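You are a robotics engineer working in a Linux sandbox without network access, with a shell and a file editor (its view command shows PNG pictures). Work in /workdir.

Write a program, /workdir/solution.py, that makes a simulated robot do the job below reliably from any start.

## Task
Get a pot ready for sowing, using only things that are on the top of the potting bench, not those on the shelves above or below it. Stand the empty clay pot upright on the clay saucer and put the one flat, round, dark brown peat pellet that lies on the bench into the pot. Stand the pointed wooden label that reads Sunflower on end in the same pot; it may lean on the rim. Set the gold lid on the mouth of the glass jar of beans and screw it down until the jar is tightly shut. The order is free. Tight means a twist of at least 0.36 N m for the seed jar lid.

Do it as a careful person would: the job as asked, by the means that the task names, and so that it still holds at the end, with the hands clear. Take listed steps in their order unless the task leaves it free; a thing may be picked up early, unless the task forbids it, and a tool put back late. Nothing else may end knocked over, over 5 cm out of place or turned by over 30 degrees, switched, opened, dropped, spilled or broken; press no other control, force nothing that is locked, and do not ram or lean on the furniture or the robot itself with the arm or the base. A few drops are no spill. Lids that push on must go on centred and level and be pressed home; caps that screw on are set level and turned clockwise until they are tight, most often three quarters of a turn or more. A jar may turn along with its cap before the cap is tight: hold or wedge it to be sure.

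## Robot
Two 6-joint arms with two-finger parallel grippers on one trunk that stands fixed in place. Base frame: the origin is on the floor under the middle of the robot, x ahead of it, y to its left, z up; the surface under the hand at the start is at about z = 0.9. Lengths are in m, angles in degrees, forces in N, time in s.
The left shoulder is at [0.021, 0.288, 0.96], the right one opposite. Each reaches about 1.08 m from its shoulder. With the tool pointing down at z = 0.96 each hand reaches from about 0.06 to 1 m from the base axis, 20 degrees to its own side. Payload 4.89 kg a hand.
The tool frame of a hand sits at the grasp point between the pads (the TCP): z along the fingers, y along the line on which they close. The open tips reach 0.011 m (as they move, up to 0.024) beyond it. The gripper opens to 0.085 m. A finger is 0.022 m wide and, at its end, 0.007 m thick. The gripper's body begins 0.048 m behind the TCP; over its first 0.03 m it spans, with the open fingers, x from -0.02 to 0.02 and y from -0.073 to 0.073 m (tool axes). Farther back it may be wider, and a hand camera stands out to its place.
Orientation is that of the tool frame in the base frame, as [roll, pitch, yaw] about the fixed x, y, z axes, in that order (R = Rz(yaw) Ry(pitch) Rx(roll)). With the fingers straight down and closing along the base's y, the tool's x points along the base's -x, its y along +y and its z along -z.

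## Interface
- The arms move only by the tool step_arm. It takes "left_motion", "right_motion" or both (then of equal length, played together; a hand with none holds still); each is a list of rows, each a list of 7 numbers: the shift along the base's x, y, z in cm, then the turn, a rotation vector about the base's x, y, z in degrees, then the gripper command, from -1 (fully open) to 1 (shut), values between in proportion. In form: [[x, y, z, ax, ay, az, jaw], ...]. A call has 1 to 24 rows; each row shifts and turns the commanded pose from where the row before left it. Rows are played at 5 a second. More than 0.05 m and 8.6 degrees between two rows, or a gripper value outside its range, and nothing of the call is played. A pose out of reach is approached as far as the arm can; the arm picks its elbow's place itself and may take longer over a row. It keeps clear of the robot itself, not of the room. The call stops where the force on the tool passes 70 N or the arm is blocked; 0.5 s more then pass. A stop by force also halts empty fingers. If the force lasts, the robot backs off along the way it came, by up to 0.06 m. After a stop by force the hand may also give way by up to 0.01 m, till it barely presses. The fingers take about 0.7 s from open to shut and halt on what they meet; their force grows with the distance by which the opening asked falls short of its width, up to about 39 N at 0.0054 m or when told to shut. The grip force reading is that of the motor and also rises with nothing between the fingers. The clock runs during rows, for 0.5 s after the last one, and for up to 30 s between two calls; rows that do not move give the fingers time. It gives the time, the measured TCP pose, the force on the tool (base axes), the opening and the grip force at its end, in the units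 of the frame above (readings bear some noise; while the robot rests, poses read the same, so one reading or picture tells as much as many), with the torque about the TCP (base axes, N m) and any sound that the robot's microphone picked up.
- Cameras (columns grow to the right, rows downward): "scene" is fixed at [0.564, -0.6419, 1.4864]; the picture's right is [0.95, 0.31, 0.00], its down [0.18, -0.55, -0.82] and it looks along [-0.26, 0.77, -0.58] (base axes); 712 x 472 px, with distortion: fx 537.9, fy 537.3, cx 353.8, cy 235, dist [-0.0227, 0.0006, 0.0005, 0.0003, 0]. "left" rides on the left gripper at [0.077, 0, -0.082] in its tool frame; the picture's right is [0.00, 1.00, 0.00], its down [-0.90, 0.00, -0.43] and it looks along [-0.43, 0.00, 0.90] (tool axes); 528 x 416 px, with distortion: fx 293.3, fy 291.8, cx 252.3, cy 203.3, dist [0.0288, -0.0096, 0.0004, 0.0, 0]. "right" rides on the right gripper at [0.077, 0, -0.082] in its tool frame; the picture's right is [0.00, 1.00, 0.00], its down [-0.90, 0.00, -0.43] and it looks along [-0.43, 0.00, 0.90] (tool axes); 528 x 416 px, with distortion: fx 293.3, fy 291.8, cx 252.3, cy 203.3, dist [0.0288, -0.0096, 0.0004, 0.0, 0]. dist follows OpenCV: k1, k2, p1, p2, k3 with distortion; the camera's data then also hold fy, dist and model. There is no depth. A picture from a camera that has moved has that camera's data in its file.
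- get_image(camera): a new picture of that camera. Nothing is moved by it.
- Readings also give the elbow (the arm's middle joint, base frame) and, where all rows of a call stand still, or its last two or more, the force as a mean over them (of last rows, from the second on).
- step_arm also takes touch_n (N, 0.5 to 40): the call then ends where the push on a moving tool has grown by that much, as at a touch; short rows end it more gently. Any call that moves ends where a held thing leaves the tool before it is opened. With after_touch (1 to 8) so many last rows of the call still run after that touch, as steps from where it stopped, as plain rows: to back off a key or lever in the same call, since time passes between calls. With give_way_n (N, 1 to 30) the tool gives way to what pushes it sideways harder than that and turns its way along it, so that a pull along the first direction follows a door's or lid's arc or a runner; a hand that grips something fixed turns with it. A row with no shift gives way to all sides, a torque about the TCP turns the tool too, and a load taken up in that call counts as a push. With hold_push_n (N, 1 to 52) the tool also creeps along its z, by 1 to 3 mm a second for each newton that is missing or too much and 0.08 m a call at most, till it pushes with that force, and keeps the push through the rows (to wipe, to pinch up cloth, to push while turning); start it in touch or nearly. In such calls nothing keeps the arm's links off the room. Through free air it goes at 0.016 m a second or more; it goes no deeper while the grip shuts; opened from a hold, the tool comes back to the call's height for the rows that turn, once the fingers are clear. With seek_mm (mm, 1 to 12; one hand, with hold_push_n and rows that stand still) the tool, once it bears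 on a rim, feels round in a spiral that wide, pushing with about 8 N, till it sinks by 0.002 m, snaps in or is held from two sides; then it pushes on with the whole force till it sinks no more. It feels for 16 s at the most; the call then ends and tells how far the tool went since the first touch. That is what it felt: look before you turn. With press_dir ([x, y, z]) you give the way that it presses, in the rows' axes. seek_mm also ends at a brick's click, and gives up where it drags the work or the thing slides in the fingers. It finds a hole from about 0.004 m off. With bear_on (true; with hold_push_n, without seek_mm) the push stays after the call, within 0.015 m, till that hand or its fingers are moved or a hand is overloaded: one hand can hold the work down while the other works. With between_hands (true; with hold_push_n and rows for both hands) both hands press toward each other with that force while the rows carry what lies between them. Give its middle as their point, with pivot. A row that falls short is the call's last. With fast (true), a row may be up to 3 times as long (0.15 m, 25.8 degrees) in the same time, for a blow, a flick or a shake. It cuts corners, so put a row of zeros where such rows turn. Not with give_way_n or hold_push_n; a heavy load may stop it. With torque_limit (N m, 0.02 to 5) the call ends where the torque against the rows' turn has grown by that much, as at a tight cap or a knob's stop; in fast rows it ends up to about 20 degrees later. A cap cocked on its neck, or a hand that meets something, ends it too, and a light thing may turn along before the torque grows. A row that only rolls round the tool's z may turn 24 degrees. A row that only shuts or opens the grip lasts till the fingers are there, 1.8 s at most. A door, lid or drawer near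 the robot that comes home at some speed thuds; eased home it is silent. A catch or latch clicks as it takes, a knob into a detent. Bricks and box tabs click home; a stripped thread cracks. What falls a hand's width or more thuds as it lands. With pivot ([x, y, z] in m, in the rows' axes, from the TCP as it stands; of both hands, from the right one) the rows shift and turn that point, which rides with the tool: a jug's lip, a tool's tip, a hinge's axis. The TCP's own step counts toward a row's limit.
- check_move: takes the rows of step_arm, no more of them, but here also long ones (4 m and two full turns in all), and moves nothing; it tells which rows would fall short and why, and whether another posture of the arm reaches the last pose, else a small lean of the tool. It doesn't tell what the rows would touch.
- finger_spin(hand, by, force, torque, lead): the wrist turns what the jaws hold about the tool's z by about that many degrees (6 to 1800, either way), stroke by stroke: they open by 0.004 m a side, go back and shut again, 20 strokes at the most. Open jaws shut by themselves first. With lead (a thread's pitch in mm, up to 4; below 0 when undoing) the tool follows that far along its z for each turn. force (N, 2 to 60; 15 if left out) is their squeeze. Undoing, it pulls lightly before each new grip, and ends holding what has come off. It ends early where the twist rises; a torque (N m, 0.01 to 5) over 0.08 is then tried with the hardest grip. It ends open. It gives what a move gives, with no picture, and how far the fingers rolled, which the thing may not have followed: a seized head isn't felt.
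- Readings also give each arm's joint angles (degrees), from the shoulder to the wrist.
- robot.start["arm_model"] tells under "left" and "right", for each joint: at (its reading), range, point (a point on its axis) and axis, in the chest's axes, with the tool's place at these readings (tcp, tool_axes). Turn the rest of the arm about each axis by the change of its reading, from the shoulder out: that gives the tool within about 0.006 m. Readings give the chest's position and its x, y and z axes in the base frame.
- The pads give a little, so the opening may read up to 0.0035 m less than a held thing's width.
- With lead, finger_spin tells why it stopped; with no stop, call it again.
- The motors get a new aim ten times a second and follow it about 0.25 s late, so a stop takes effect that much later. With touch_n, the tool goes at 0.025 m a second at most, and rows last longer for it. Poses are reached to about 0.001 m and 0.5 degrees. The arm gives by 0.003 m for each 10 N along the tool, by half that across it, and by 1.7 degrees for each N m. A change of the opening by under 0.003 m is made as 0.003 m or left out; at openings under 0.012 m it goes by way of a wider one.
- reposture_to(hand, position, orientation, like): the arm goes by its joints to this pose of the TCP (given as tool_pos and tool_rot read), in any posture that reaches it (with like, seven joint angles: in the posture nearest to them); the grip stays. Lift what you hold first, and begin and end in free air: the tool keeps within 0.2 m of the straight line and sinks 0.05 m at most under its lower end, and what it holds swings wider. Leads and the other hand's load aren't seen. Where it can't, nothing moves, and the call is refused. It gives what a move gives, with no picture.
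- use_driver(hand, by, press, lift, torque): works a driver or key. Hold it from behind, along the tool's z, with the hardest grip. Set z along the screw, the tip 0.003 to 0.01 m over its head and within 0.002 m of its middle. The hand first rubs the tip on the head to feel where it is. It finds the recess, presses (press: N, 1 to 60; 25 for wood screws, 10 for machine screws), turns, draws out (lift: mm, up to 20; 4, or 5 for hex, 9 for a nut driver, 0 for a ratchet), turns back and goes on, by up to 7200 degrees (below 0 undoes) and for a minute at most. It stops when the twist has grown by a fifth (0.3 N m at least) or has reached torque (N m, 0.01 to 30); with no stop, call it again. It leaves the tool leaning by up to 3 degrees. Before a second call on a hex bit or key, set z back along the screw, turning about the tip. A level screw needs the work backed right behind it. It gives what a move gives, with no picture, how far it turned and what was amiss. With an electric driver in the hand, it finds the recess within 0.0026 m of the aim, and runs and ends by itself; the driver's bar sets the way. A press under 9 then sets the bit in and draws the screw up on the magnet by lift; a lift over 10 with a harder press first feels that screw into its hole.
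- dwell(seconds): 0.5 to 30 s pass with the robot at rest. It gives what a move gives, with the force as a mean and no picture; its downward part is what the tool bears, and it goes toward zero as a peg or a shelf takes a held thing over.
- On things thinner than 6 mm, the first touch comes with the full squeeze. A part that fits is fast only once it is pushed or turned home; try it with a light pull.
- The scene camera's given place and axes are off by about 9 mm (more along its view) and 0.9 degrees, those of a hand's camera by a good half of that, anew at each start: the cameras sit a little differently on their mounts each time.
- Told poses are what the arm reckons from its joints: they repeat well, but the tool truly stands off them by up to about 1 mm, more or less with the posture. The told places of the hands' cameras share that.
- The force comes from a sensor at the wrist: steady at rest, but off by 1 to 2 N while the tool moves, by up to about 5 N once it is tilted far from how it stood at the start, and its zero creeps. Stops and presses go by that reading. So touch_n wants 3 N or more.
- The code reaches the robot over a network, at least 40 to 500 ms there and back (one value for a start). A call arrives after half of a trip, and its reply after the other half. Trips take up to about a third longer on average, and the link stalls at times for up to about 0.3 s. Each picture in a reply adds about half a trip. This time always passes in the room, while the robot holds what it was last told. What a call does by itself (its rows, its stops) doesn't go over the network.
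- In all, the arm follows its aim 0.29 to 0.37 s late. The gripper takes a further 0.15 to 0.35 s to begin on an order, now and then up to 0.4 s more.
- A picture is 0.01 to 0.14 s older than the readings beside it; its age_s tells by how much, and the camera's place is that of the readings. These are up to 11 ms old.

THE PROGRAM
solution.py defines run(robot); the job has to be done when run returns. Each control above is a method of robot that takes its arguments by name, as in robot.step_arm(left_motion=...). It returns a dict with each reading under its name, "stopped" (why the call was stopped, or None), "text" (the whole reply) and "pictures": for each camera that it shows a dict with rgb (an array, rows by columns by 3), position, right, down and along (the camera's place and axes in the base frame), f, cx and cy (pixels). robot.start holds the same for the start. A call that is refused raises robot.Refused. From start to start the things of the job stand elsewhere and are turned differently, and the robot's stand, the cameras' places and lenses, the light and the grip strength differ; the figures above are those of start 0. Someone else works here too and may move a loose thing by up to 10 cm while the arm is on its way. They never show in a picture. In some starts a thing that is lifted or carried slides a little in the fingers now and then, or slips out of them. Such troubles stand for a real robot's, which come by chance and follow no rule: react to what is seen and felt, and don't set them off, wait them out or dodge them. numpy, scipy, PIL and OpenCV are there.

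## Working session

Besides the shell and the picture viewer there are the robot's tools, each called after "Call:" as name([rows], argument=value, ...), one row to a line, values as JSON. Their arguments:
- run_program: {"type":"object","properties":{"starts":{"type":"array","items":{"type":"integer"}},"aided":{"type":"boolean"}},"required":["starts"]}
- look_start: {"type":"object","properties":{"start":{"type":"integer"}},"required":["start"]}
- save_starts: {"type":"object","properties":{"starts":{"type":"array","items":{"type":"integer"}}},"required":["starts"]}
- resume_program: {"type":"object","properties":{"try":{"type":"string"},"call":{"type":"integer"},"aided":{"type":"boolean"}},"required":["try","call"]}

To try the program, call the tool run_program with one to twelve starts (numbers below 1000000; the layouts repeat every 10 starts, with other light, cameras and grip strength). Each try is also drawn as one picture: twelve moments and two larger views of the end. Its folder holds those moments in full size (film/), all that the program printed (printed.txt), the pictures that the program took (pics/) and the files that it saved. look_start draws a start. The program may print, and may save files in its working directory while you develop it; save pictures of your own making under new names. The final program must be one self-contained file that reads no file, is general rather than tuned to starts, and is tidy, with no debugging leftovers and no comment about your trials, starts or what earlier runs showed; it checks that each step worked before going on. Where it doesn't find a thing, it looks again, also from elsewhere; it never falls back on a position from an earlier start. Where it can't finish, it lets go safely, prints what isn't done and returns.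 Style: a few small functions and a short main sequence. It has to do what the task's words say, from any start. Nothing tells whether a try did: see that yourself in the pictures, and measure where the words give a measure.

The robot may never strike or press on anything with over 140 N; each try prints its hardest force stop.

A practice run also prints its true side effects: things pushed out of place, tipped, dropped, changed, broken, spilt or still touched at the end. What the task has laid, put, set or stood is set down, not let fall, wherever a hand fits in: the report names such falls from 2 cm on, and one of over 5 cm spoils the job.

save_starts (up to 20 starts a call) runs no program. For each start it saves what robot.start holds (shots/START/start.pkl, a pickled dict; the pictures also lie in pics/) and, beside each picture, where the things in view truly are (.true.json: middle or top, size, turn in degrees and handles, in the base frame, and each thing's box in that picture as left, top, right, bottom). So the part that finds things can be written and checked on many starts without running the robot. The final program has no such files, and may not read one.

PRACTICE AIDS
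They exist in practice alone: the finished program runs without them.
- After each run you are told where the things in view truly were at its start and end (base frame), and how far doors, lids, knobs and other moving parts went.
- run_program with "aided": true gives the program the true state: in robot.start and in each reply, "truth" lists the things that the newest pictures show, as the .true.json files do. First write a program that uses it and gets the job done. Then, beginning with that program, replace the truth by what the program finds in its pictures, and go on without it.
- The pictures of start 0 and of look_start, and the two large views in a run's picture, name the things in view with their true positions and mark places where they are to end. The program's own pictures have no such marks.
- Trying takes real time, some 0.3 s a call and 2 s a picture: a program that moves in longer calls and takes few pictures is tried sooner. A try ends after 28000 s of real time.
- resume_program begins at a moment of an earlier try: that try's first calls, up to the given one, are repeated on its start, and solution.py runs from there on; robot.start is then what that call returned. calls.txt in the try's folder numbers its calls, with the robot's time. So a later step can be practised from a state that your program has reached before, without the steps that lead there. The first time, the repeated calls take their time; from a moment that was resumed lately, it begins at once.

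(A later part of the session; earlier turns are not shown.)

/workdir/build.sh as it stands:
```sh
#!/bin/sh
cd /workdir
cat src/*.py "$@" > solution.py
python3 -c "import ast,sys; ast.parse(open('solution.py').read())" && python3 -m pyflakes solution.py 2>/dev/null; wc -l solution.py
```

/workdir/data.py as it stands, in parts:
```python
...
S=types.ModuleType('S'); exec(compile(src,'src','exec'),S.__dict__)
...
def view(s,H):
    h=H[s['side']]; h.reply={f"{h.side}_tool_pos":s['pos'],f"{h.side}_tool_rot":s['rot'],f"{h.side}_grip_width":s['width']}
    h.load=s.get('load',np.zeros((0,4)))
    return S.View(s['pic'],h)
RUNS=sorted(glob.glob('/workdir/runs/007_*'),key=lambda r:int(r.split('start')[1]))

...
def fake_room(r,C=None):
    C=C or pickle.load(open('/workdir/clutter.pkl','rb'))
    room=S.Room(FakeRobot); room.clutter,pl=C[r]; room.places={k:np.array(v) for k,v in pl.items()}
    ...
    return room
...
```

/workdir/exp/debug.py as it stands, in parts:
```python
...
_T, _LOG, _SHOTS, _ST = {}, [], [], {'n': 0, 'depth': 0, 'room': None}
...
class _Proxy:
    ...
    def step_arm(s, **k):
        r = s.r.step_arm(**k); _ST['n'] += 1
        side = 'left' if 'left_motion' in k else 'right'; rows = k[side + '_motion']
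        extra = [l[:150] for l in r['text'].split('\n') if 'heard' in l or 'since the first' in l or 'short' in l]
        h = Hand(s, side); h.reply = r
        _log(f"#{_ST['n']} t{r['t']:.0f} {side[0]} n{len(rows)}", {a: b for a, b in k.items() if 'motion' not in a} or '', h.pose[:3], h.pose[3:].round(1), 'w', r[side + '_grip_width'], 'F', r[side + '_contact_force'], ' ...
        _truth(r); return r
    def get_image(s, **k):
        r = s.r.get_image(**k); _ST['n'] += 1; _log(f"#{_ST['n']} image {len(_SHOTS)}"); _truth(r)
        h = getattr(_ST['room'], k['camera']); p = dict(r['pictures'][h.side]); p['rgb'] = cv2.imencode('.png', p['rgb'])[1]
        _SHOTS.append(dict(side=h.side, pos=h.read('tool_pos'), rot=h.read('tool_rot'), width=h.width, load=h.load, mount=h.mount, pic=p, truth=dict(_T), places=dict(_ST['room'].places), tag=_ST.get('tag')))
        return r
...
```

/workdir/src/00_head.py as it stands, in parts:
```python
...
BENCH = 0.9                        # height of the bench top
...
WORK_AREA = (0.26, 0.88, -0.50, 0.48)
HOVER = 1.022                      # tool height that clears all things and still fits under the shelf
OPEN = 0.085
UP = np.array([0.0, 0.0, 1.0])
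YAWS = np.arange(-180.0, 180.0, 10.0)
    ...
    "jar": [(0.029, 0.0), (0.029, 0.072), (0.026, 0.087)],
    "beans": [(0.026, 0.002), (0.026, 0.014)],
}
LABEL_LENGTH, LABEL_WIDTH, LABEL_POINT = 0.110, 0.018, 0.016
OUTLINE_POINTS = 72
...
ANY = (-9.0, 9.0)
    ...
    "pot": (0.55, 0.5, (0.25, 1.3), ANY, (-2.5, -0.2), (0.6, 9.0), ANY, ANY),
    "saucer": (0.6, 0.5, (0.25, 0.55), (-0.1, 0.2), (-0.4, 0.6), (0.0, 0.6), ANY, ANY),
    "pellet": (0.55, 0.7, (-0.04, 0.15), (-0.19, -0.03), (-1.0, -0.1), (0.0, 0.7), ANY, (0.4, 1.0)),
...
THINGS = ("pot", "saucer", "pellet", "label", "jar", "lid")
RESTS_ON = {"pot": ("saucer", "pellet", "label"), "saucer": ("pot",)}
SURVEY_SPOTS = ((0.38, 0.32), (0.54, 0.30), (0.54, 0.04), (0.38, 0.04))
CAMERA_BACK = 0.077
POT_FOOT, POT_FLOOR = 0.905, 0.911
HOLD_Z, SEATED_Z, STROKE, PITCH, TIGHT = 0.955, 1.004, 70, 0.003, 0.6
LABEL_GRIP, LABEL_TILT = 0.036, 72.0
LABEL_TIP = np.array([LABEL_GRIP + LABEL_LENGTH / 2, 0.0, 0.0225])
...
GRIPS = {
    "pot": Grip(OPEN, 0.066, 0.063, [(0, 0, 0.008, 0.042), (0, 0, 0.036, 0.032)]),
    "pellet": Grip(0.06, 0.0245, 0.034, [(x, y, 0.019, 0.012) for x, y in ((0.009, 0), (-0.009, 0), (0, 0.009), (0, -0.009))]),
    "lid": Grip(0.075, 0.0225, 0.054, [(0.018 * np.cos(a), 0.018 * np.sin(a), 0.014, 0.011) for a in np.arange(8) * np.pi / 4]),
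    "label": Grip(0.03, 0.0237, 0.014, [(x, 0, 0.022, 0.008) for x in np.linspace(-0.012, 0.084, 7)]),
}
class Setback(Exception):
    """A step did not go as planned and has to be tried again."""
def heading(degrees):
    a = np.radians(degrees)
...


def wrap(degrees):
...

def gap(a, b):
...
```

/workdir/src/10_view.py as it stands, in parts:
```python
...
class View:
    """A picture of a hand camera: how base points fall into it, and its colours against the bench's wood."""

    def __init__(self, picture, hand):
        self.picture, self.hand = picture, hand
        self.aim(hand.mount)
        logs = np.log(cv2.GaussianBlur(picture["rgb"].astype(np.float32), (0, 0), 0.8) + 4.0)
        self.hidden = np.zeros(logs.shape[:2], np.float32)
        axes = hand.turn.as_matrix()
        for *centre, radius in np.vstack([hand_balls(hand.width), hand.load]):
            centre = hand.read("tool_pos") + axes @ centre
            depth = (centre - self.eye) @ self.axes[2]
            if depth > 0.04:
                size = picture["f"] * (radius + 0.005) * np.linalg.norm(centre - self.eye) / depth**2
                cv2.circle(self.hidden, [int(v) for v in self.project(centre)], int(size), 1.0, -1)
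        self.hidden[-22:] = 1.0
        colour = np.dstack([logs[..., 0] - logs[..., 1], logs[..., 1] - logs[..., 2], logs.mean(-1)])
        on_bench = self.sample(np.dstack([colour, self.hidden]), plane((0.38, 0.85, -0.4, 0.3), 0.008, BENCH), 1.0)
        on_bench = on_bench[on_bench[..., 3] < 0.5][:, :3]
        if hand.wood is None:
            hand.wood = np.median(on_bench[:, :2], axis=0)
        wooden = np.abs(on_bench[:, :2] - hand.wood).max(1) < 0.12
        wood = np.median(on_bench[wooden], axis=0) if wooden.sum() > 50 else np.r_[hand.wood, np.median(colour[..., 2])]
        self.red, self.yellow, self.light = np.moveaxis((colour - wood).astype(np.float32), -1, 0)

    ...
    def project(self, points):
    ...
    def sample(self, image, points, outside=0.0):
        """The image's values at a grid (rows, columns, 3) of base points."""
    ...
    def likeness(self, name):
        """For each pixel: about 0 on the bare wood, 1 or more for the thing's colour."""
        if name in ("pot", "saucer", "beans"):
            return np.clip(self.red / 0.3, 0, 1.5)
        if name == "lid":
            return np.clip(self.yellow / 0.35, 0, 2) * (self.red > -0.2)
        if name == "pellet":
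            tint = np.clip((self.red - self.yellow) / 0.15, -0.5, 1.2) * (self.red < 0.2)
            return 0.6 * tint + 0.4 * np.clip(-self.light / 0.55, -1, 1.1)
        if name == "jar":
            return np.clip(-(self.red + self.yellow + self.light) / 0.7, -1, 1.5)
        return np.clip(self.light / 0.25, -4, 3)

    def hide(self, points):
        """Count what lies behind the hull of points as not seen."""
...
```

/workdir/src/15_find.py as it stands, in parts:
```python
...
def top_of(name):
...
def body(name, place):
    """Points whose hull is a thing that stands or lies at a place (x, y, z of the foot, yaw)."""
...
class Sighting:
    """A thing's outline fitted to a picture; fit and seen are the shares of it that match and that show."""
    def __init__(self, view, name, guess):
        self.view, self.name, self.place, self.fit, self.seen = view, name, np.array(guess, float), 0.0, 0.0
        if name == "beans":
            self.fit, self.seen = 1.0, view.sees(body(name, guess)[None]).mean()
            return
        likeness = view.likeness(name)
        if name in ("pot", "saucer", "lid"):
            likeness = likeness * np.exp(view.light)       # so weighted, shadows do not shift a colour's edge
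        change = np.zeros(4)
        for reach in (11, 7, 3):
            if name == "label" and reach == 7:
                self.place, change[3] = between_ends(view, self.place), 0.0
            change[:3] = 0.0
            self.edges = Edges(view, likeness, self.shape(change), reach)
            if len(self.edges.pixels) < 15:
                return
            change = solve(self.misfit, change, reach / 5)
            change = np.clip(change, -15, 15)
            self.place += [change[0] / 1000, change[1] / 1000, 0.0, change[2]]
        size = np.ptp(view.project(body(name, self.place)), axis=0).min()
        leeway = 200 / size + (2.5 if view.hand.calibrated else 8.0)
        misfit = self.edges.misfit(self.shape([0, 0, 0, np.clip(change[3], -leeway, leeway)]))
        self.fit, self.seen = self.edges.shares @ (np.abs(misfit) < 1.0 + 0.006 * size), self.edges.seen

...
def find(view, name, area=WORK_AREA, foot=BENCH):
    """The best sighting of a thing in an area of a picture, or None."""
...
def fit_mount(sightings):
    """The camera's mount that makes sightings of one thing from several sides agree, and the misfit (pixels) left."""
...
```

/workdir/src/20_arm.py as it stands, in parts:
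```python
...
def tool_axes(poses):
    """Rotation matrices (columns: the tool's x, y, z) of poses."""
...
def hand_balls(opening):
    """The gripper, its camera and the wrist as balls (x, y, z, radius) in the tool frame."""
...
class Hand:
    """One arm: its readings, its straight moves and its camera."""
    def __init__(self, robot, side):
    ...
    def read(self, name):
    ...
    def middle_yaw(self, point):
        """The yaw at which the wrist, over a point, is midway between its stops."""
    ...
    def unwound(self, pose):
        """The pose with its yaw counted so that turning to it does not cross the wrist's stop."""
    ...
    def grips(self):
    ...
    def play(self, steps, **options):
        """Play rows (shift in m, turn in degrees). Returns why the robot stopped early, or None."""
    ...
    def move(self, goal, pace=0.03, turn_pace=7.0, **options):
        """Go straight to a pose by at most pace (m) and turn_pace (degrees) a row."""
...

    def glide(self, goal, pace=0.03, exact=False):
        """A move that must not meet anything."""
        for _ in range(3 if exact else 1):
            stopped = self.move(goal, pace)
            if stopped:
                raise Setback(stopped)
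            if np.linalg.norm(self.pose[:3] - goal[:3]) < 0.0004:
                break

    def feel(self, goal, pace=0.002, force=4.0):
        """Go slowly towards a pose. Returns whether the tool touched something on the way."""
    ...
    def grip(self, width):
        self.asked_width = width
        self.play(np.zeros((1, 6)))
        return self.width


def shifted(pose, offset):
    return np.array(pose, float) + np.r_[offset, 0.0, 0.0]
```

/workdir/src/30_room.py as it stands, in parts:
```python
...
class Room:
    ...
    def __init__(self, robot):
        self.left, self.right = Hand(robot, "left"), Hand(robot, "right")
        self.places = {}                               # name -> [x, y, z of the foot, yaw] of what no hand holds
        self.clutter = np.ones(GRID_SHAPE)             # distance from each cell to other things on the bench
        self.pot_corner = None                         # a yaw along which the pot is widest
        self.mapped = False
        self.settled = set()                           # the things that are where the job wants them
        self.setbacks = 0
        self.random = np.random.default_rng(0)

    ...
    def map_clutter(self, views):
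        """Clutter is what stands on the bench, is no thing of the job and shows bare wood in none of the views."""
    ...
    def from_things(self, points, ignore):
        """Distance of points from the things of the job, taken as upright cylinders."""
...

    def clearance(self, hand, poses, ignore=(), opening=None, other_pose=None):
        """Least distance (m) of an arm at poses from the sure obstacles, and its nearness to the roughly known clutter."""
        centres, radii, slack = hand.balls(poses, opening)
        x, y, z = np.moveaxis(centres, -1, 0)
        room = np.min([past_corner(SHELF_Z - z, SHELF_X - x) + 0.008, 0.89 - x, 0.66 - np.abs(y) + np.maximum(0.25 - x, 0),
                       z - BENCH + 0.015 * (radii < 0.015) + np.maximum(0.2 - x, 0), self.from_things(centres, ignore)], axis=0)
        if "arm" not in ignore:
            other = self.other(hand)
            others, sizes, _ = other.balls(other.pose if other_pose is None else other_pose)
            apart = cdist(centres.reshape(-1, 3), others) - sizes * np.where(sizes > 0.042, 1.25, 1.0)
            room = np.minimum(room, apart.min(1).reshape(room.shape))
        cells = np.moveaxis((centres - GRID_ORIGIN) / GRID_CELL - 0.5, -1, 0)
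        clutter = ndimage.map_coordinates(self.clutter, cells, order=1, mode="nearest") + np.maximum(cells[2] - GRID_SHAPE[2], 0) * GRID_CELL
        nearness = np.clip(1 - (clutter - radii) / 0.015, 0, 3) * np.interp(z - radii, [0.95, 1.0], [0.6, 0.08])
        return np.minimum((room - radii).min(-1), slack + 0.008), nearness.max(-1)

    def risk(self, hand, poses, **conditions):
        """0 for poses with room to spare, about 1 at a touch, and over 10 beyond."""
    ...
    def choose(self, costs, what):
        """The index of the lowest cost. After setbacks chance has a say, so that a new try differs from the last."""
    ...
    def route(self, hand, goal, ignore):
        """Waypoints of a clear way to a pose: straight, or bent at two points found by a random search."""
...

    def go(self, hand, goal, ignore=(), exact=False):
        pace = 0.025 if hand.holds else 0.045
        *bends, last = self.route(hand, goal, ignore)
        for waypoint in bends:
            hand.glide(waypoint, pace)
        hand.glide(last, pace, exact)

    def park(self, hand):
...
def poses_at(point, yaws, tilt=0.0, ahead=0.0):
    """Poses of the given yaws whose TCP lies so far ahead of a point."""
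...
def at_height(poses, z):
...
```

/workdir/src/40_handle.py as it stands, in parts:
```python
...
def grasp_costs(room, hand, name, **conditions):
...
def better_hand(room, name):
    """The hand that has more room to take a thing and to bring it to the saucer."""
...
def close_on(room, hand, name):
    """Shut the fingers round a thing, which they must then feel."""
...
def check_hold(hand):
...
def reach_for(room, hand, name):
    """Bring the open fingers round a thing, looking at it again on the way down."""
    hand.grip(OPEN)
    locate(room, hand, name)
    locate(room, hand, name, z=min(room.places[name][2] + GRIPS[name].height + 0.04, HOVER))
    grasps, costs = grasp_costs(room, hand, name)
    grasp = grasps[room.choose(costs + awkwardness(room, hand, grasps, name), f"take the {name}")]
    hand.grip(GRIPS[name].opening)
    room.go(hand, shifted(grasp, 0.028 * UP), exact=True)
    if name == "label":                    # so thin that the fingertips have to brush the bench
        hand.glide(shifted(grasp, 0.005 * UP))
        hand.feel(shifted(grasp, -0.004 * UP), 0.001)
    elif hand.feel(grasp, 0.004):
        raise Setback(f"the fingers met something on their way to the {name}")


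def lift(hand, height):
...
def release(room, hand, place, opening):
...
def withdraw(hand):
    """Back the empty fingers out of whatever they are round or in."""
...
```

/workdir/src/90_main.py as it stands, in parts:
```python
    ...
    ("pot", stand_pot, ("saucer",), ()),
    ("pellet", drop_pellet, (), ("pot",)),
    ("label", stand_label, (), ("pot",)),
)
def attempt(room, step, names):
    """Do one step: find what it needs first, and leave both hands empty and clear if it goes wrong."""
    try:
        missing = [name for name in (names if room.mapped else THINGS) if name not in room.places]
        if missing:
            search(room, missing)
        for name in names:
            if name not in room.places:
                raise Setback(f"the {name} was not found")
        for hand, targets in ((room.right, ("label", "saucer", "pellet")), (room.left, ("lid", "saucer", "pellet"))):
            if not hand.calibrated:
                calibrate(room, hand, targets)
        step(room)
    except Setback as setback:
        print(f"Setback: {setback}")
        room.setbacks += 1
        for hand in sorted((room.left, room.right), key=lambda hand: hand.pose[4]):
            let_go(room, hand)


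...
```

View /workdir/view/a.png

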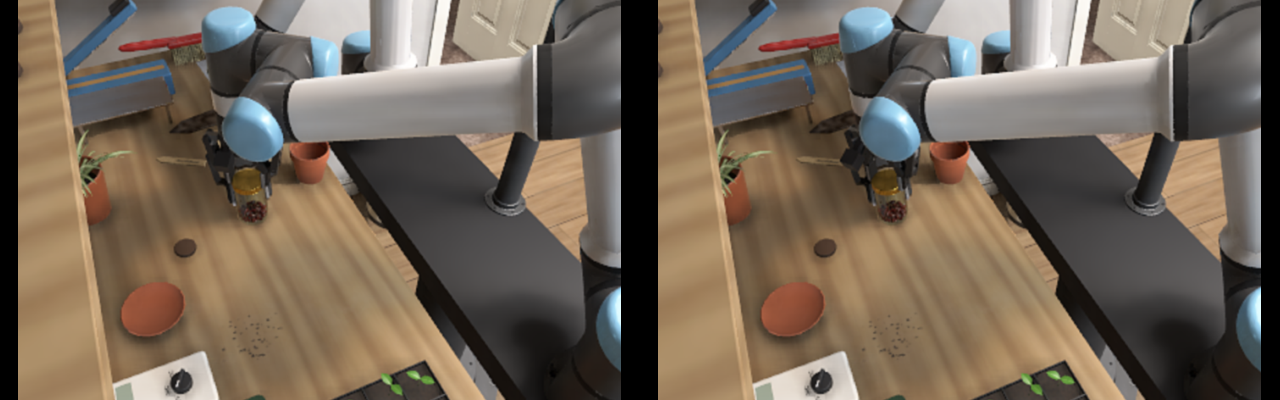

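```bash
cd /workdir && python3 - <<'E'
import re
def sub(path, old, new, count=1):
    s=open(path).read()
    assert old in s, (path, old[:60])
    open(path,'w').write(s.replace(old,new,count))

# ---- head
sub('src/00_head.py','''    "beans": [(0.026, 0.002), (0.026, 0.014)],
}''','''    "beans": [(0.026, 0.002), (0.026, 0.014)],
    "stack": [(0.036, 0.0), (0.052, 0.014), (0.040, 0.063), (0.040, 0.079)],       # the pot on the saucer
}''')
sub('src/00_head.py','''    "saucer": (0.6, 0.5,''','''    "stack": (0.5, 0.5, (0.25, 1.3), ANY, (-2.5, -0.2), (0.6, 9.0), ANY, ANY),
    "saucer": (0.6, 0.5,''')
sub('src/00_head.py','''CAMERA_BACK = 0.077
''','''FROM_BEHIND, FROM_ABOVE = (0.0, 0.0), (-12.0, 0.058)       # tilt of the hand, and how far it is ahead of what it looks at
''')
sub('src/00_head.py','''HOLD_Z, SEATED_Z, STROKE, PITCH, TIGHT = 0.955, 1.004, 70, 0.003, 0.6''','''JAR_HOLDS = ((52.0, 0.942), (58.0, 0.952))                 # tilt and height of the hand that holds the jar
SEATED_Z, STROKE, PITCH, TIGHT = 1.0045, 60, 0.003, 0.6''')
sub('src/00_head.py','''SURVEY_SPOTS =''','''ROUGHLY = {"jar": "beans", "pot": "stack"}                 # what a thing is found by where its own outline does not show
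SURVEY_SPOTS =''')

# ---- view
sub('src/10_view.py','''    def __init__(self, picture, hand):
        self.picture, self.hand = picture, hand''','''    def __init__(self, picture, hand, balls):
        self.picture, self.hand = picture, hand''')
sub('src/10_view.py','''        axes = hand.turn.as_matrix()
        for *centre, radius in np.vstack([hand_balls(hand.width), hand.load]):
            centre = hand.read("tool_pos") + axes @ centre
            depth = (centre - self.eye) @ self.axes[2]
            if depth > 0.04:
                size = picture["f"] * (radius + 0.005) * np.linalg.norm(centre - self.eye) / depth**2
                cv2.circle(self.hidden, [int(v) for v in self.project(centre)], int(size), 1.0, -1)
''','''        for centre, radius in balls:
            depth, distance = (centre - self.eye) @ self.axes[2], np.linalg.norm(centre - self.eye)
            if depth > max(0.04, 0.5 * distance):
                cv2.circle(self.hidden, [int(v) for v in self.project(centre)], int(picture["f"] * radius * distance / depth**2), 1.0, -1)
''')
sub('src/10_view.py','if name in ("pot", "saucer", "beans"):','if name in ("pot", "saucer", "stack", "beans"):')
sub('src/15_find.py','if name in ("pot", "saucer", "lid"):','if name in ("pot", "saucer", "stack", "lid"):')
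E
cat > src/35_look.py <<'E'


# ---------------------------------------------------------------- looking

def look(room, hand):
    balls = []
    for arm, margin in ((hand, 0.005), (room.other(hand), 0.0)):
        centres, radii, _ = arm.balls(arm.pose)
        balls += zip(centres, radii + margin)
    return View(hand.robot.get_image(camera=hand.side)["pictures"][hand.side], hand, balls)


def around(place, reach=0.135):
    return np.clip(np.repeat(place[:2], 2) + np.array([-1, 1, -1, 1]) * reach, np.repeat(WORK_AREA[::2], 2), np.repeat(WORK_AREA[1::2], 2))


def spot(view, name, area=WORK_AREA):
    """A sighting that tells at least roughly where a thing is, or None."""
    sighting = None if name == "jar" else find(view, name, area)
    return sighting or (find(view, ROUGHLY[name], area) if name in ROUGHLY else None)


def search(room, names):
    """Look over the bench from above for things, in each round from other spots. The first round maps the clutter too."""
    best, views, first = {}, [], not room.mapped
    for scatter in (0.0, 0.0, 1.0, 1.0, 1.0, 1.0):
        hand = room.right if len(views) % 8 else room.left
        room.park(room.other(hand))
        for x, y in SURVEY_SPOTS:
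            pose = np.array([x, y * hand.sign, 1.17, 0.0, 0.0]) + room.random.uniform(-1, 1, 5) * [0.02, 0.07, 0.03, 50, 0] * scatter
            room.go(hand, pose)
            views.append(look(room, hand))
            for name in names:
                sighting = spot(views[-1], name)
                worth = sighting.fit * sighting.seen / np.linalg.norm(views[-1].eye - sighting.place[:3]) if sighting else 0.0
                if worth > best.get(name, 0.0):
                    best[name], room.places[name] = worth, sighting.place
                    room.lost -= {name}
        if first and len(views) == 8:
            room.map_clutter(views)
        if room.mapped and len(best) == len(names):
            return


def notice(room, view, name):
    """Sight a thing near its last place, and note any other loose thing in the picture that has been moved."""
    for other, place in list(room.places.items()):
        if other != name and other not in room.settled:
            sighting = spot(view, other, around(place))
            if sighting and gap(sighting.place, place) > 0.02:
                room.places[other] = sighting.place
    place = room.places[name]
    sighting = find(view, name, around(place), place[2])
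    rough = sighting or spot(view, name, around(place))
    if rough:
        room.places[name] = np.r_[rough.place[:2], place[2], rough.place[3]]
    return sighting


def awkwardness(room, hand, poses, name):
    """A small cost for turning the wrist far, and for having another thing between the camera and this one."""
    sight = at_height(poses[:, :3] - 0.04 * heading(poses[:, 3]), room.places[name][2] + 0.06)
    turning = np.abs(hand.unwound(poses)[:, 3] - hand.pose[3])
    return turning / 1500 + 0.3 * np.clip(1 - room.from_things(sight, (name, *RESTS_ON.get(name, ()))) / 0.025, 0, 1)


def locate(room, hand, name, stance=FROM_BEHIND, z=HOVER, yaws=YAWS):
    """Look at a thing from close by until it is where the hand expected it; after a miss, from higher up and another side."""
    missed, lost = [], False
    for _ in range(7):
        place = room.places[name]
        poses = poses_at(at_height(place, z), yaws, *stance)
        if lost:
            poses = np.vstack([poses_at(at_height(place, height), YAWS, ahead=0.02) for height in (HOVER, HOVER + 0.08)])
        costs = room.risk(hand, poses) + awkwardness(room, hand, poses, name) + 3 * (1.2 - poses[:, 2]) * lost
        costs += sum(0.4 * np.maximum(1 - np.abs(wrap(poses[:, 3] - yaw)) / 70, 0) for yaw in missed)
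        room.go(hand, poses[room.choose(costs, f"look at the {name}")])
        sighting = notice(room, look(room, hand), name)
        if sighting and not lost and gap(sighting.place, place) < (0.005 if stance == FROM_ABOVE else 0.012):
            return sighting
        lost = room.places[name] is place
        missed += [hand.pose[3]] * (not sighting)
    room.lost |= {name}
    raise Setback(f"the {name} is not to be seen")


def calibrate(room, hand, names):
    """Find how a camera truly sits on its hand, from views of one thing from several sides and heights."""
    names = [name for name in names if name not in room.lost]
    if not names:
        raise Setback(f"nothing to set the {hand.side} camera by")
    name, sightings = names[room.setbacks % len(names)], []
    room.park(room.other(hand))
    for turn, z, ahead in ((0, HOVER, 0.0), (0, 0.965, 0.0), (-100, HOVER, 0.0), (100, HOVER, 0.0), (50, HOVER, 0.04)) * 2:
        place = room.places[name]
        poses = poses_at(at_height(place, z), YAWS, ahead=ahead)
        costs = room.risk(hand, poses) + np.abs(wrap(YAWS - hand.middle_yaw(place) - turn)) / 100
        if costs.min() > 3:
            continue
        room.go(hand, poses[costs.argmin()])
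        sighting = notice(room, look(room, hand), name)
        if sighting:
            sightings = sightings * (gap(sighting.place, place) < 0.03) + [sighting]
        if len(sightings) >= 5:
            mount, misfit = fit_mount(sightings)
            if misfit < 0.6:
                hand.mount, hand.calibrated = mount, True
                return
    raise Setback(f"the {hand.side} camera could not be set by the {name}")
E
cat > src/45_pot.py <<'E'


# ---------------------------------------------------------------- the pot

def square_grip(room, hand):
    """The pot grips like a hexagon: turn the fingers round it until they lie on two opposite flats."""
    for side in (1, -2, 0):
        close_on(room, hand, "pot")
        width, pose = hand.width, hand.pose
        if width < 0.0715 or not side:
            return
        release(room, hand, [*pose[:2], pose[2] - GRIPS["pot"].height, 0.0], OPEN)
        if side == 1:
            off_flat = np.copysign(30 - np.degrees(np.arccos(min(width / 0.08, 1.0))), hand.middle_yaw(pose) - pose[3])
        hand.glide(pose + [0, 0, 0, side * off_flat, 0])


def check_stack(room, hand):
    """Check that the pot stands in the middle of the saucer: its rim shows from above, the saucer's from the side."""
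    room.settled -= {"pot"}
    pot = locate(room, hand, "pot", FROM_ABOVE).place
    poses = poses_at(at_height(pot, HOVER + 0.01), YAWS, ahead=-0.02)
    for _ in range(3):
        k = room.choose(room.risk(hand, poses, ignore=("label",)) + awkwardness(room, hand, poses, "pot"), "look at the saucer")
        room.go(hand, poses[k], ignore=("label",))
        view = look(room, hand)
        view.hide(body("pot", pot))
        saucer = Sighting(view, "saucer", [*pot[:2], BENCH, 0.0])
        if saucer.fit > 0.6 and saucer.seen > 0.2 and gap(saucer.place, pot) < 0.011:
            room.places["saucer"] = saucer.place
            room.settled |= {"pot", "saucer"}
            return
        poses = poses[np.abs(wrap(poses[:, 3] - poses[k, 3])) > 45]
    room.settled -= {"saucer"}
    raise Setback("the pot does not stand in the middle of the saucer")


def look_into_pot(room, hand):
    """A sighting straight down into the pot, which has to be still on the saucer."""
    top = locate(room, hand, "pot", FROM_ABOVE)
    if gap(top.place, room.places["saucer"]) > 0.012:
        room.settled -= {"pot", "saucer"}
        raise Setback("the pot is no longer where it was stood")
    return top


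def stand_pot(room):
    hand = better_hand(room, "pot")
    reach_for(room, hand, "pot")
    square_grip(room, hand)
    lift(hand, 0.028)
    over = poses_at(at_height(room.places["saucer"], hand.pose[2]), YAWS)
    yaws = YAWS[room.risk(hand, over, ignore=("saucer",)) < 5]
    saucer = locate(room, hand, "saucer", (0.0, 0.04), hand.pose[2], yaws if len(yaws) else YAWS).place
    goal = np.r_[saucer[:2], POT_FOOT + GRIPS["pot"].height, hand.pose[3], 0.0]
    room.go(hand, at_height(goal, hand.pose[2]), ignore=("saucer",))
    touched = hand.feel(shifted(goal, -0.008 * UP))
    check_hold(hand)
    if not touched:
        raise Setback("the pot did not come to rest")
    room.pot_corner = hand.pose[3] + 30
    release(room, hand, [*hand.pose[:2], POT_FOOT, 0.0], OPEN)
    withdraw(hand)
    check_stack(room, hand)


def inside(top, z, radius):
    """Redness and brightness on a level disc in the pot, from a sighting straight down into it."""
    points = at_height(top.place[:3], z) + np.linspace(0.2, 1, 8)[:, None, None] * radius * heading(YAWS)
    return top.view.sample(top.view.red, points), top.view.sample(top.view.light, points)


def drop_pellet(room):
    hand = better_hand(room, "pellet")
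    reach_for(room, hand, "pellet")
    close_on(room, hand, "pellet")
    lift(hand, 0.02)
    pot = look_into_pot(room, hand).place
    overs = poses_at(at_height(pot, HOVER), room.pot_corner + np.arange(0, 360, 60))
    costs = room.risk(hand, np.stack([overs, at_height(overs, HOVER - 0.045)]), ignore=("pot", "saucer")).max(0)
    over = overs[room.choose(costs + awkwardness(room, hand, overs, "pot"), "put the pellet into the pot")]
    room.go(hand, over)
    hand.feel(at_height(over, POT_FLOOR + GRIPS["pellet"].height + 0.001), 0.004, 3.0)
    check_hold(hand)
    if hand.pose[2] > HOVER - 0.022:
        raise Setback("the pellet does not go into the pot")
    hand.glide(shifted(hand.pose, 0.002 * UP))
    release(room, hand, [*pot[:2], POT_FLOOR, 0.0], hand.width + 0.006)
    withdraw(hand)
    room.settled |= {"pellet"}
    top = look_into_pot(room, hand)


def stand_label(room):
    hand = better_hand(room, "label")
    reach_for(room, hand, "label")
    close_on(room, hand, "label")
    lift(hand, 0.02)
    pot = look_into_pot(room, hand).place
    ends = poses_at(at_height(pot, POT_FLOOR + top_of("pellet")), YAWS, LABEL_TILT, 0.008)
    ends[:, :3] -= tool_axes(ends) @ LABEL_TIP
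    ways = np.stack([ends, shifted(ends, 0.075 * UP), shifted(ends, -0.07 * heading(YAWS))])
    costs = room.risk(hand, ways, ignore=("pot", "saucer", "pellet")).max(0) + (wrap(YAWS - hand.middle_yaw(pot)) / 200)**2
    end = ends[room.choose(costs, "stand the label in the pot")]
    room.go(hand, shifted(end, 0.078 * UP))
    hand.feel(shifted(end, -0.004 * UP), 0.004, 3.0)
    if hand.pose[2] > end[2] + 0.02:
        check_hold(hand)
        raise Setback("the label does not go into the pot")
    release(room, hand, [*pot[:2], POT_FLOOR + top_of("pellet"), end[3]], 0.04)
    withdraw(hand)
    room.settled |= {"label"}
    top = look_into_pot(room, hand)
E
cat > src/50_jar.py <<'E'


# ---------------------------------------------------------------- the jar

def plan_screwing(room):
    """The hand that turns the lid, its yaw at the start of each stroke, and the other hand's pose round the jar."""
    jar, plans = room.places["jar"], []
    turns = np.stack([poses_at(at_height(jar, z), YAWS) for z in (SEATED_Z - PITCH, HOVER)])
    looks = poses_at(at_height(jar, HOVER), YAWS, *FROM_ABOVE)
    holds = np.vstack([poses_at(at_height(jar, z), YAWS, tilt, -0.01) for tilt, z in JAR_HOLDS])
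    ways = np.stack([shifted(holds, -back * heading(holds[:, 3])) for back in (0.0, 0.035, 0.07)])
    for turner in (room.left, room.right):
        holder = room.other(turner)
        costs = room.risk(holder, ways, ignore=("arm", "jar"), opening=OPEN).max(0) + 0.3 * (turner is room.right)
        costs += (wrap(holds[:, 3] - holder.middle_yaw(jar)) / 250)**2
        for k in np.argsort(costs)[:30]:
            held = holder.balls(holds[k], 0.058)
            risks = room.risk(turner, turns, ignore=("jar", "lid"), opening=0.068, other=held).max(0)
            strokes = np.max([np.roll(risks, back) for back in range(STROKE // 10 + 1)], axis=0)
            besides = grasp_costs(room, turner, "lid", other=held)[1].min() + room.risk(turner, looks, other=held).min()
            plans.append((costs[k] + strokes.min() + besides, turner, YAWS[strokes.argmin()], holds[k]))
    return plans[room.choose(np.array([plan[0] for plan in plans]), "hold the jar")][1:]


def hold_jar(room, holder, hold):
    """Take the jar from the side while the other hand watches from above. Returns where the jar then stands."""
    watcher, planned = room.other(holder), room.places["jar"]
    looks = poses_at(at_height(planned, HOVER), YAWS, *FROM_ABOVE)
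    costs = np.max([room.risk(watcher, looks, other=holder.balls(shifted(hold, -back * heading(hold[3])))) for back in (0.0, 0.07)], axis=0)
    post = looks[room.choose(costs + awkwardness(room, watcher, looks, "jar"), "watch the jar")]
    room.go(watcher, post)
    room.go(holder, shifted(hold, -0.07 * heading(hold[3])))
    sighting = notice(room, look(room, watcher), "jar")
    if not sighting or gap(sighting.place, planned) > 0.008:
        raise Setback("the jar is not where it was")
    if holder.feel(shifted(hold, sighting.place[:3] - planned[:3]), 0.005, 5.0):
        raise Setback("the fingers met something on their way round the jar")
    if not 0.054 < holder.grip(0.048) < 0.063:
        raise Setback("the jar is not in the hand")
    held = Sighting(look(room, watcher), "jar", sighting.place)
    if held.fit > 0.7 and held.seen > 0.3 and gap(held.place, sighting.place) < 0.004:
        room.places["jar"] = held.place
    return room.places["jar"]


def seat_lid(room, hand, seat):
    """Lower the lid over the jar's mouth, feeling round for it if the lid comes to lie on the rim."""
    hand.feel(shifted(seat, -0.005 * UP), 0.001)
    if hand.pose[2] > SEATED_Z + 0.003 and hand.grips():
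        hand.play(np.zeros((5, 6)), hold_push_n=8, seek_mm=5)
    check_hold(hand)
    if abs(hand.pose[2] - SEATED_Z) > 0.003:
        raise Setback("the lid does not sit on the jar")
    release(room, hand, [*hand.pose[:2], SEATED_Z - GRIPS["lid"].height, 0.0], 0.068)


def screw_down(hand, start, idle):
    """Turn the lid clockwise, stroke by stroke, until it resists with more than the twist that counts as tight."""
    turned = 0.0
    for _ in range(12):
        hand.glide(shifted(start, -turned / 360 * PITCH * UP))
        hand.grip(0.0)
        twist, left = 0.0, float(STROKE)
        while left > 0 and twist < TIGHT:
            step = min(left, np.clip((TIGHT - twist) / 0.04, 2.0, 12.0))
            hand.play([[0, 0, -step / 360 * PITCH, 0, 0, -step], np.zeros(6), np.zeros(6)])
            twist, left, turned = hand.read("ft_torque")[2] - idle, left - step, turned + step
        hand.grip(0.068)
        if twist >= TIGHT:
            return turned
    raise Setback("the lid does not take hold on the jar")


def shut_jar(room):
    turner = plan_screwing(room)[0]
    room.park(room.other(turner))
    locate(room, turner, "jar", FROM_ABOVE)
    turner, yaw, hold = plan_screwing(room)
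    holder = room.other(turner)
    if gap(holder.pose, hold) < 0.15:
        room.park(holder)
    seat = np.r_[hold_jar(room, holder, hold)[:2], SEATED_Z, yaw, 0.0]
    reach_for(room, turner, "lid")
    close_on(room, turner, "lid")
    lift(turner, 0.02)
    room.go(turner, at_height(seat, HOVER))
    idle = turner.read("ft_torque")[2]
    seat_lid(room, turner, seat)
    screw_down(turner, seat, idle)
    withdraw(turner)
    holder.grip(OPEN)
    withdraw(holder)
    room.settled |= {"lid", "jar"}
E
python3 - <<'E'
def sub(path, old, new, count=1):
    s=open(path).read()
    assert old in s, (path, old[:60])
    open(path,'w').write(s.replace(old,new,count))
import os; os.chdir('/workdir')
sub('src/20_arm.py','''    def glide(self, goal, pace=0.03, exact=False):
        """A move that must not meet anything."""
        for _ in range(3 if exact else 1):
            stopped = self.move(goal, pace)
            if stopped:
                raise Setback(stopped)
            if np.linalg.norm(self.pose[:3] - goal[:3]) < 0.0004:
                break
''','''    def glide(self, goal, pace=0.03):
        """A move that must not meet anything."""
        stopped = self.move(goal, pace)
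        if stopped:
            raise Setback(stopped)
''')
sub('src/20_arm.py','''        self.asked_width = width
        self.play(np.zeros((1, 6)))
        return self.width
''','''        if width != self.asked_width:
            self.asked_width = width
            self.play(np.zeros((1, 6)))
        return self.width
''')
sub('src/20_arm.py','''def shifted(pose, offset):
    return np.array(pose, float) + np.r_[offset, 0.0, 0.0]
''','''def shifted(poses, offsets):
    poses = np.array(poses, float)
    poses[..., :3] += offsets
    return poses
''')
sub('src/30_room.py','ignore=(), opening=None, other_pose=None):','ignore=(), opening=None, other=None):')
sub('src/30_room.py','''            other = self.other(hand)
            others, sizes, _ = other.balls(other.pose if other_pose is None else other_pose)
''','''            others, sizes, _ = other or self.other(hand).balls(self.other(hand).pose)
''')
sub('src/30_room.py','''    def go(self, hand, goal, ignore=(), exact=False):
        pace = 0.025 if hand.holds else 0.045
        *bends, last = self.route(hand, goal, ignore)
        for waypoint in bends:
            hand.glide(waypoint, pace)
        hand.glide(last, pace, exact)
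''','''    def go(self, hand, goal, ignore=()):
        for waypoint in self.route(hand, goal, ignore):
            hand.glide(waypoint, 0.025 if hand.holds else 0.045)
''')
sub('src/30_room.py','''        self.setbacks = 0
''','''        self.lost = set(THINGS)                        # those that have to be searched for
        self.setbacks = 0
''')
sub('src/40_handle.py',', exact=True)',')')
sub('src/40_handle.py','locate(room, hand, name, z=min(','locate(room, hand, name, z=min(')
sub('src/90_main.py','''    ("pellet", drop_pellet, (), ("pot",)),
    ("label", stand_label, (), ("pot",)),''','''    ("pellet", drop_pellet, ("pot",), ("pot",)),
    ("label", stand_label, ("pot",), ("pot",)),''')
sub('src/90_main.py','''        missing = [name for name in (names if room.mapped else THINGS) if name not in room.places]
        if missing:
            search(room, missing)
        for name in names:
            if name not in room.places:
                raise Setback(f"the {name} was not found")
''','''        if room.lost.intersection(names):
            search(room, sorted(room.lost))
        for name in room.lost.intersection(names):
            raise Setback(f"the {name} was not found")
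''')
s=open('exp/debug.py').read()
s=s.replace("see_pot","check_stack look_into_pot")
s=s.replace('''        h = Hand(s, side); h.reply = r
''','''        h = Hand(s, side); h.reply = r
        c = _ST.get(side); c = (np.array(s.start[side + '_tool_pos']) if c is None else c) + np.sum(rows, 0)[:3] / 100
        dev = (1000 * (h.pose[:3] - c)).round(1); _ST[side] = h.pose[:3] if r['stopped'] or len(k) > 2 else c
''').replace("h.pose[3:].round(1), 'w'","h.pose[3:].round(1), 'dev', dev, 'w'")
s=s.replace("width=h.width, load=h.load,","width=h.width, load=h.load, other=(lambda o: (o.read('tool_pos'), o.read('tool_rot'), o.width))(_ST['room'].other(h)),")
open('exp/debug.py','w').write(s)
s=open('data.py').read()
s=s.replace("    return S.View(s['pic'],h)\n","""    c,r,_=h.balls(h.pose); balls=list(zip(c,r+0.005))
    if 'other' in s:
        o=H['left' if h.side=='right' else 'right']; o.reply=dict(zip([f"{o.side}_tool_pos",f"{o.side}_tool_rot",f"{o.side}_grip_width"],s['other'])); o.load=np.zeros((0,4))
        c,r,_=o.balls(o.pose); balls+=list(zip(c,r))
    if 'mount' in s: h.mount=s['mount']; h.calibrated=bool(np.any(s['mount']))
    return S.View(s['pic'],h,balls)
""")
open('data.py','w').write(s)
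E
./build.sh exp/debug.py; cat t10.py
```

```text
1163 solution.py
from data import *
import time
np.set_printoptions(precision=3,suppress=True,linewidth=200)
for r in RUNS[:10]:
    room=fake_room(r)
    for order in (0,1):
        if order: room.places['pot']=room.places['saucer']+[0,0,.005,0]; del room.places['pellet']
        t=time.time()
        try:
            c,T,yaw,hold,c0=S.plan_screwing(room); print(r[-7:],order,room.places['jar'][:2],round(c,2),round(c0,2),T.side,yaw,hold,round(time.time()-t,2))
        except S.Setback as e: print(r,order,e)
```

```bash
cd /workdir && python3 - <<'E'
def sub(path, old, new, count=1):
    s=open(path).read()
    assert old in s, (path, old[:60])
    open(path,'w').write(s.replace(old,new,count))
sub('src/40_handle.py','''    locate(room, hand, name)
    locate(room, hand, name, z=min(room.places[name][2] + GRIPS[name].height + 0.04, HOVER))
''','''    foot = room.places[name][2]
    for z in (HOVER, min(foot + GRIPS[name].height + 0.04, HOVER)):
        locate(room, hand, name, FROM_ABOVE if foot > BENCH else FROM_BEHIND, z)
''')
sub('src/35_look.py','''                    best[name], room.places[name] = worth, sighting.place
''','''                    best[name], room.places[name] = worth, at_height(sighting.place, POT_FOOT if sighting.name == "stack" else BENCH)
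''')
sub('src/35_look.py','''np.r_[rough.place[:2], place[2], rough.place[3]]''','at_height(rough.place, place[2])')
E
cat > t10.py <<'E'
from data import *
import time
np.set_printoptions(precision=3,suppress=True,linewidth=200)
for r in RUNS[:10]:
    room=fake_room(r); t=time.time(); ch=room.choose; got=[]
    room.choose=lambda c,w:(got.append(c.min()),ch(c,w))[1]
    try:
        T,yaw,hold=S.plan_screwing(room); print(r[-7:],room.places['jar'][:2],round(got[0],2),T.side,yaw,hold,round(time.time()-t,2))
    except S.Setback as e: print(r,e)
E
python3 t10.py; ./build.sh exp/debug.py
```

```text
_start1 [ 0.461 -0.095] 0.39 left -80.0 [ 0.459 -0.105  0.942 80.    52.   ] 0.34
_start2 [0.358 0.228] 0.3 left -110.0 [ 0.352  0.22   0.942 50.    52.   ] 0.32
_start3 [0.485 0.026] 0.32 left 20.0 [ 0.475  0.026  0.942  0.    52.   ] 0.3
_start4 [ 0.519 -0.017] 0.33 left -70.0 [ 0.516 -0.026  0.942 70.    52.   ] 0.29
_start5 [0.559 0.086] 0.33 left 30.0 [  0.549   0.088   0.942 -10.     52.   ] 0.3
_start6 [0.582 0.135] 0.36 left 40.0 [ 0.572  0.135  0.942  0.    52.   ] 0.29
_start7 [0.652 0.165] 0.53 left 150.0 [  0.658   0.157   0.942 130.     52.   ] 0.29
_start8 [0.71  0.093] 0.31 left 30.0 [ 0.7    0.091  0.942 10.    52.   ] 0.3
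_start9 [0.756 0.086] 0.34 left -110.0 [ 0.75   0.078  0.942 50.    52.   ] 0.31
start10 [0.547 0.082] 0.34 left 30.0 [  0.537   0.084   0.942 -10.     52.   ] 0.3
1164 solution.py
```

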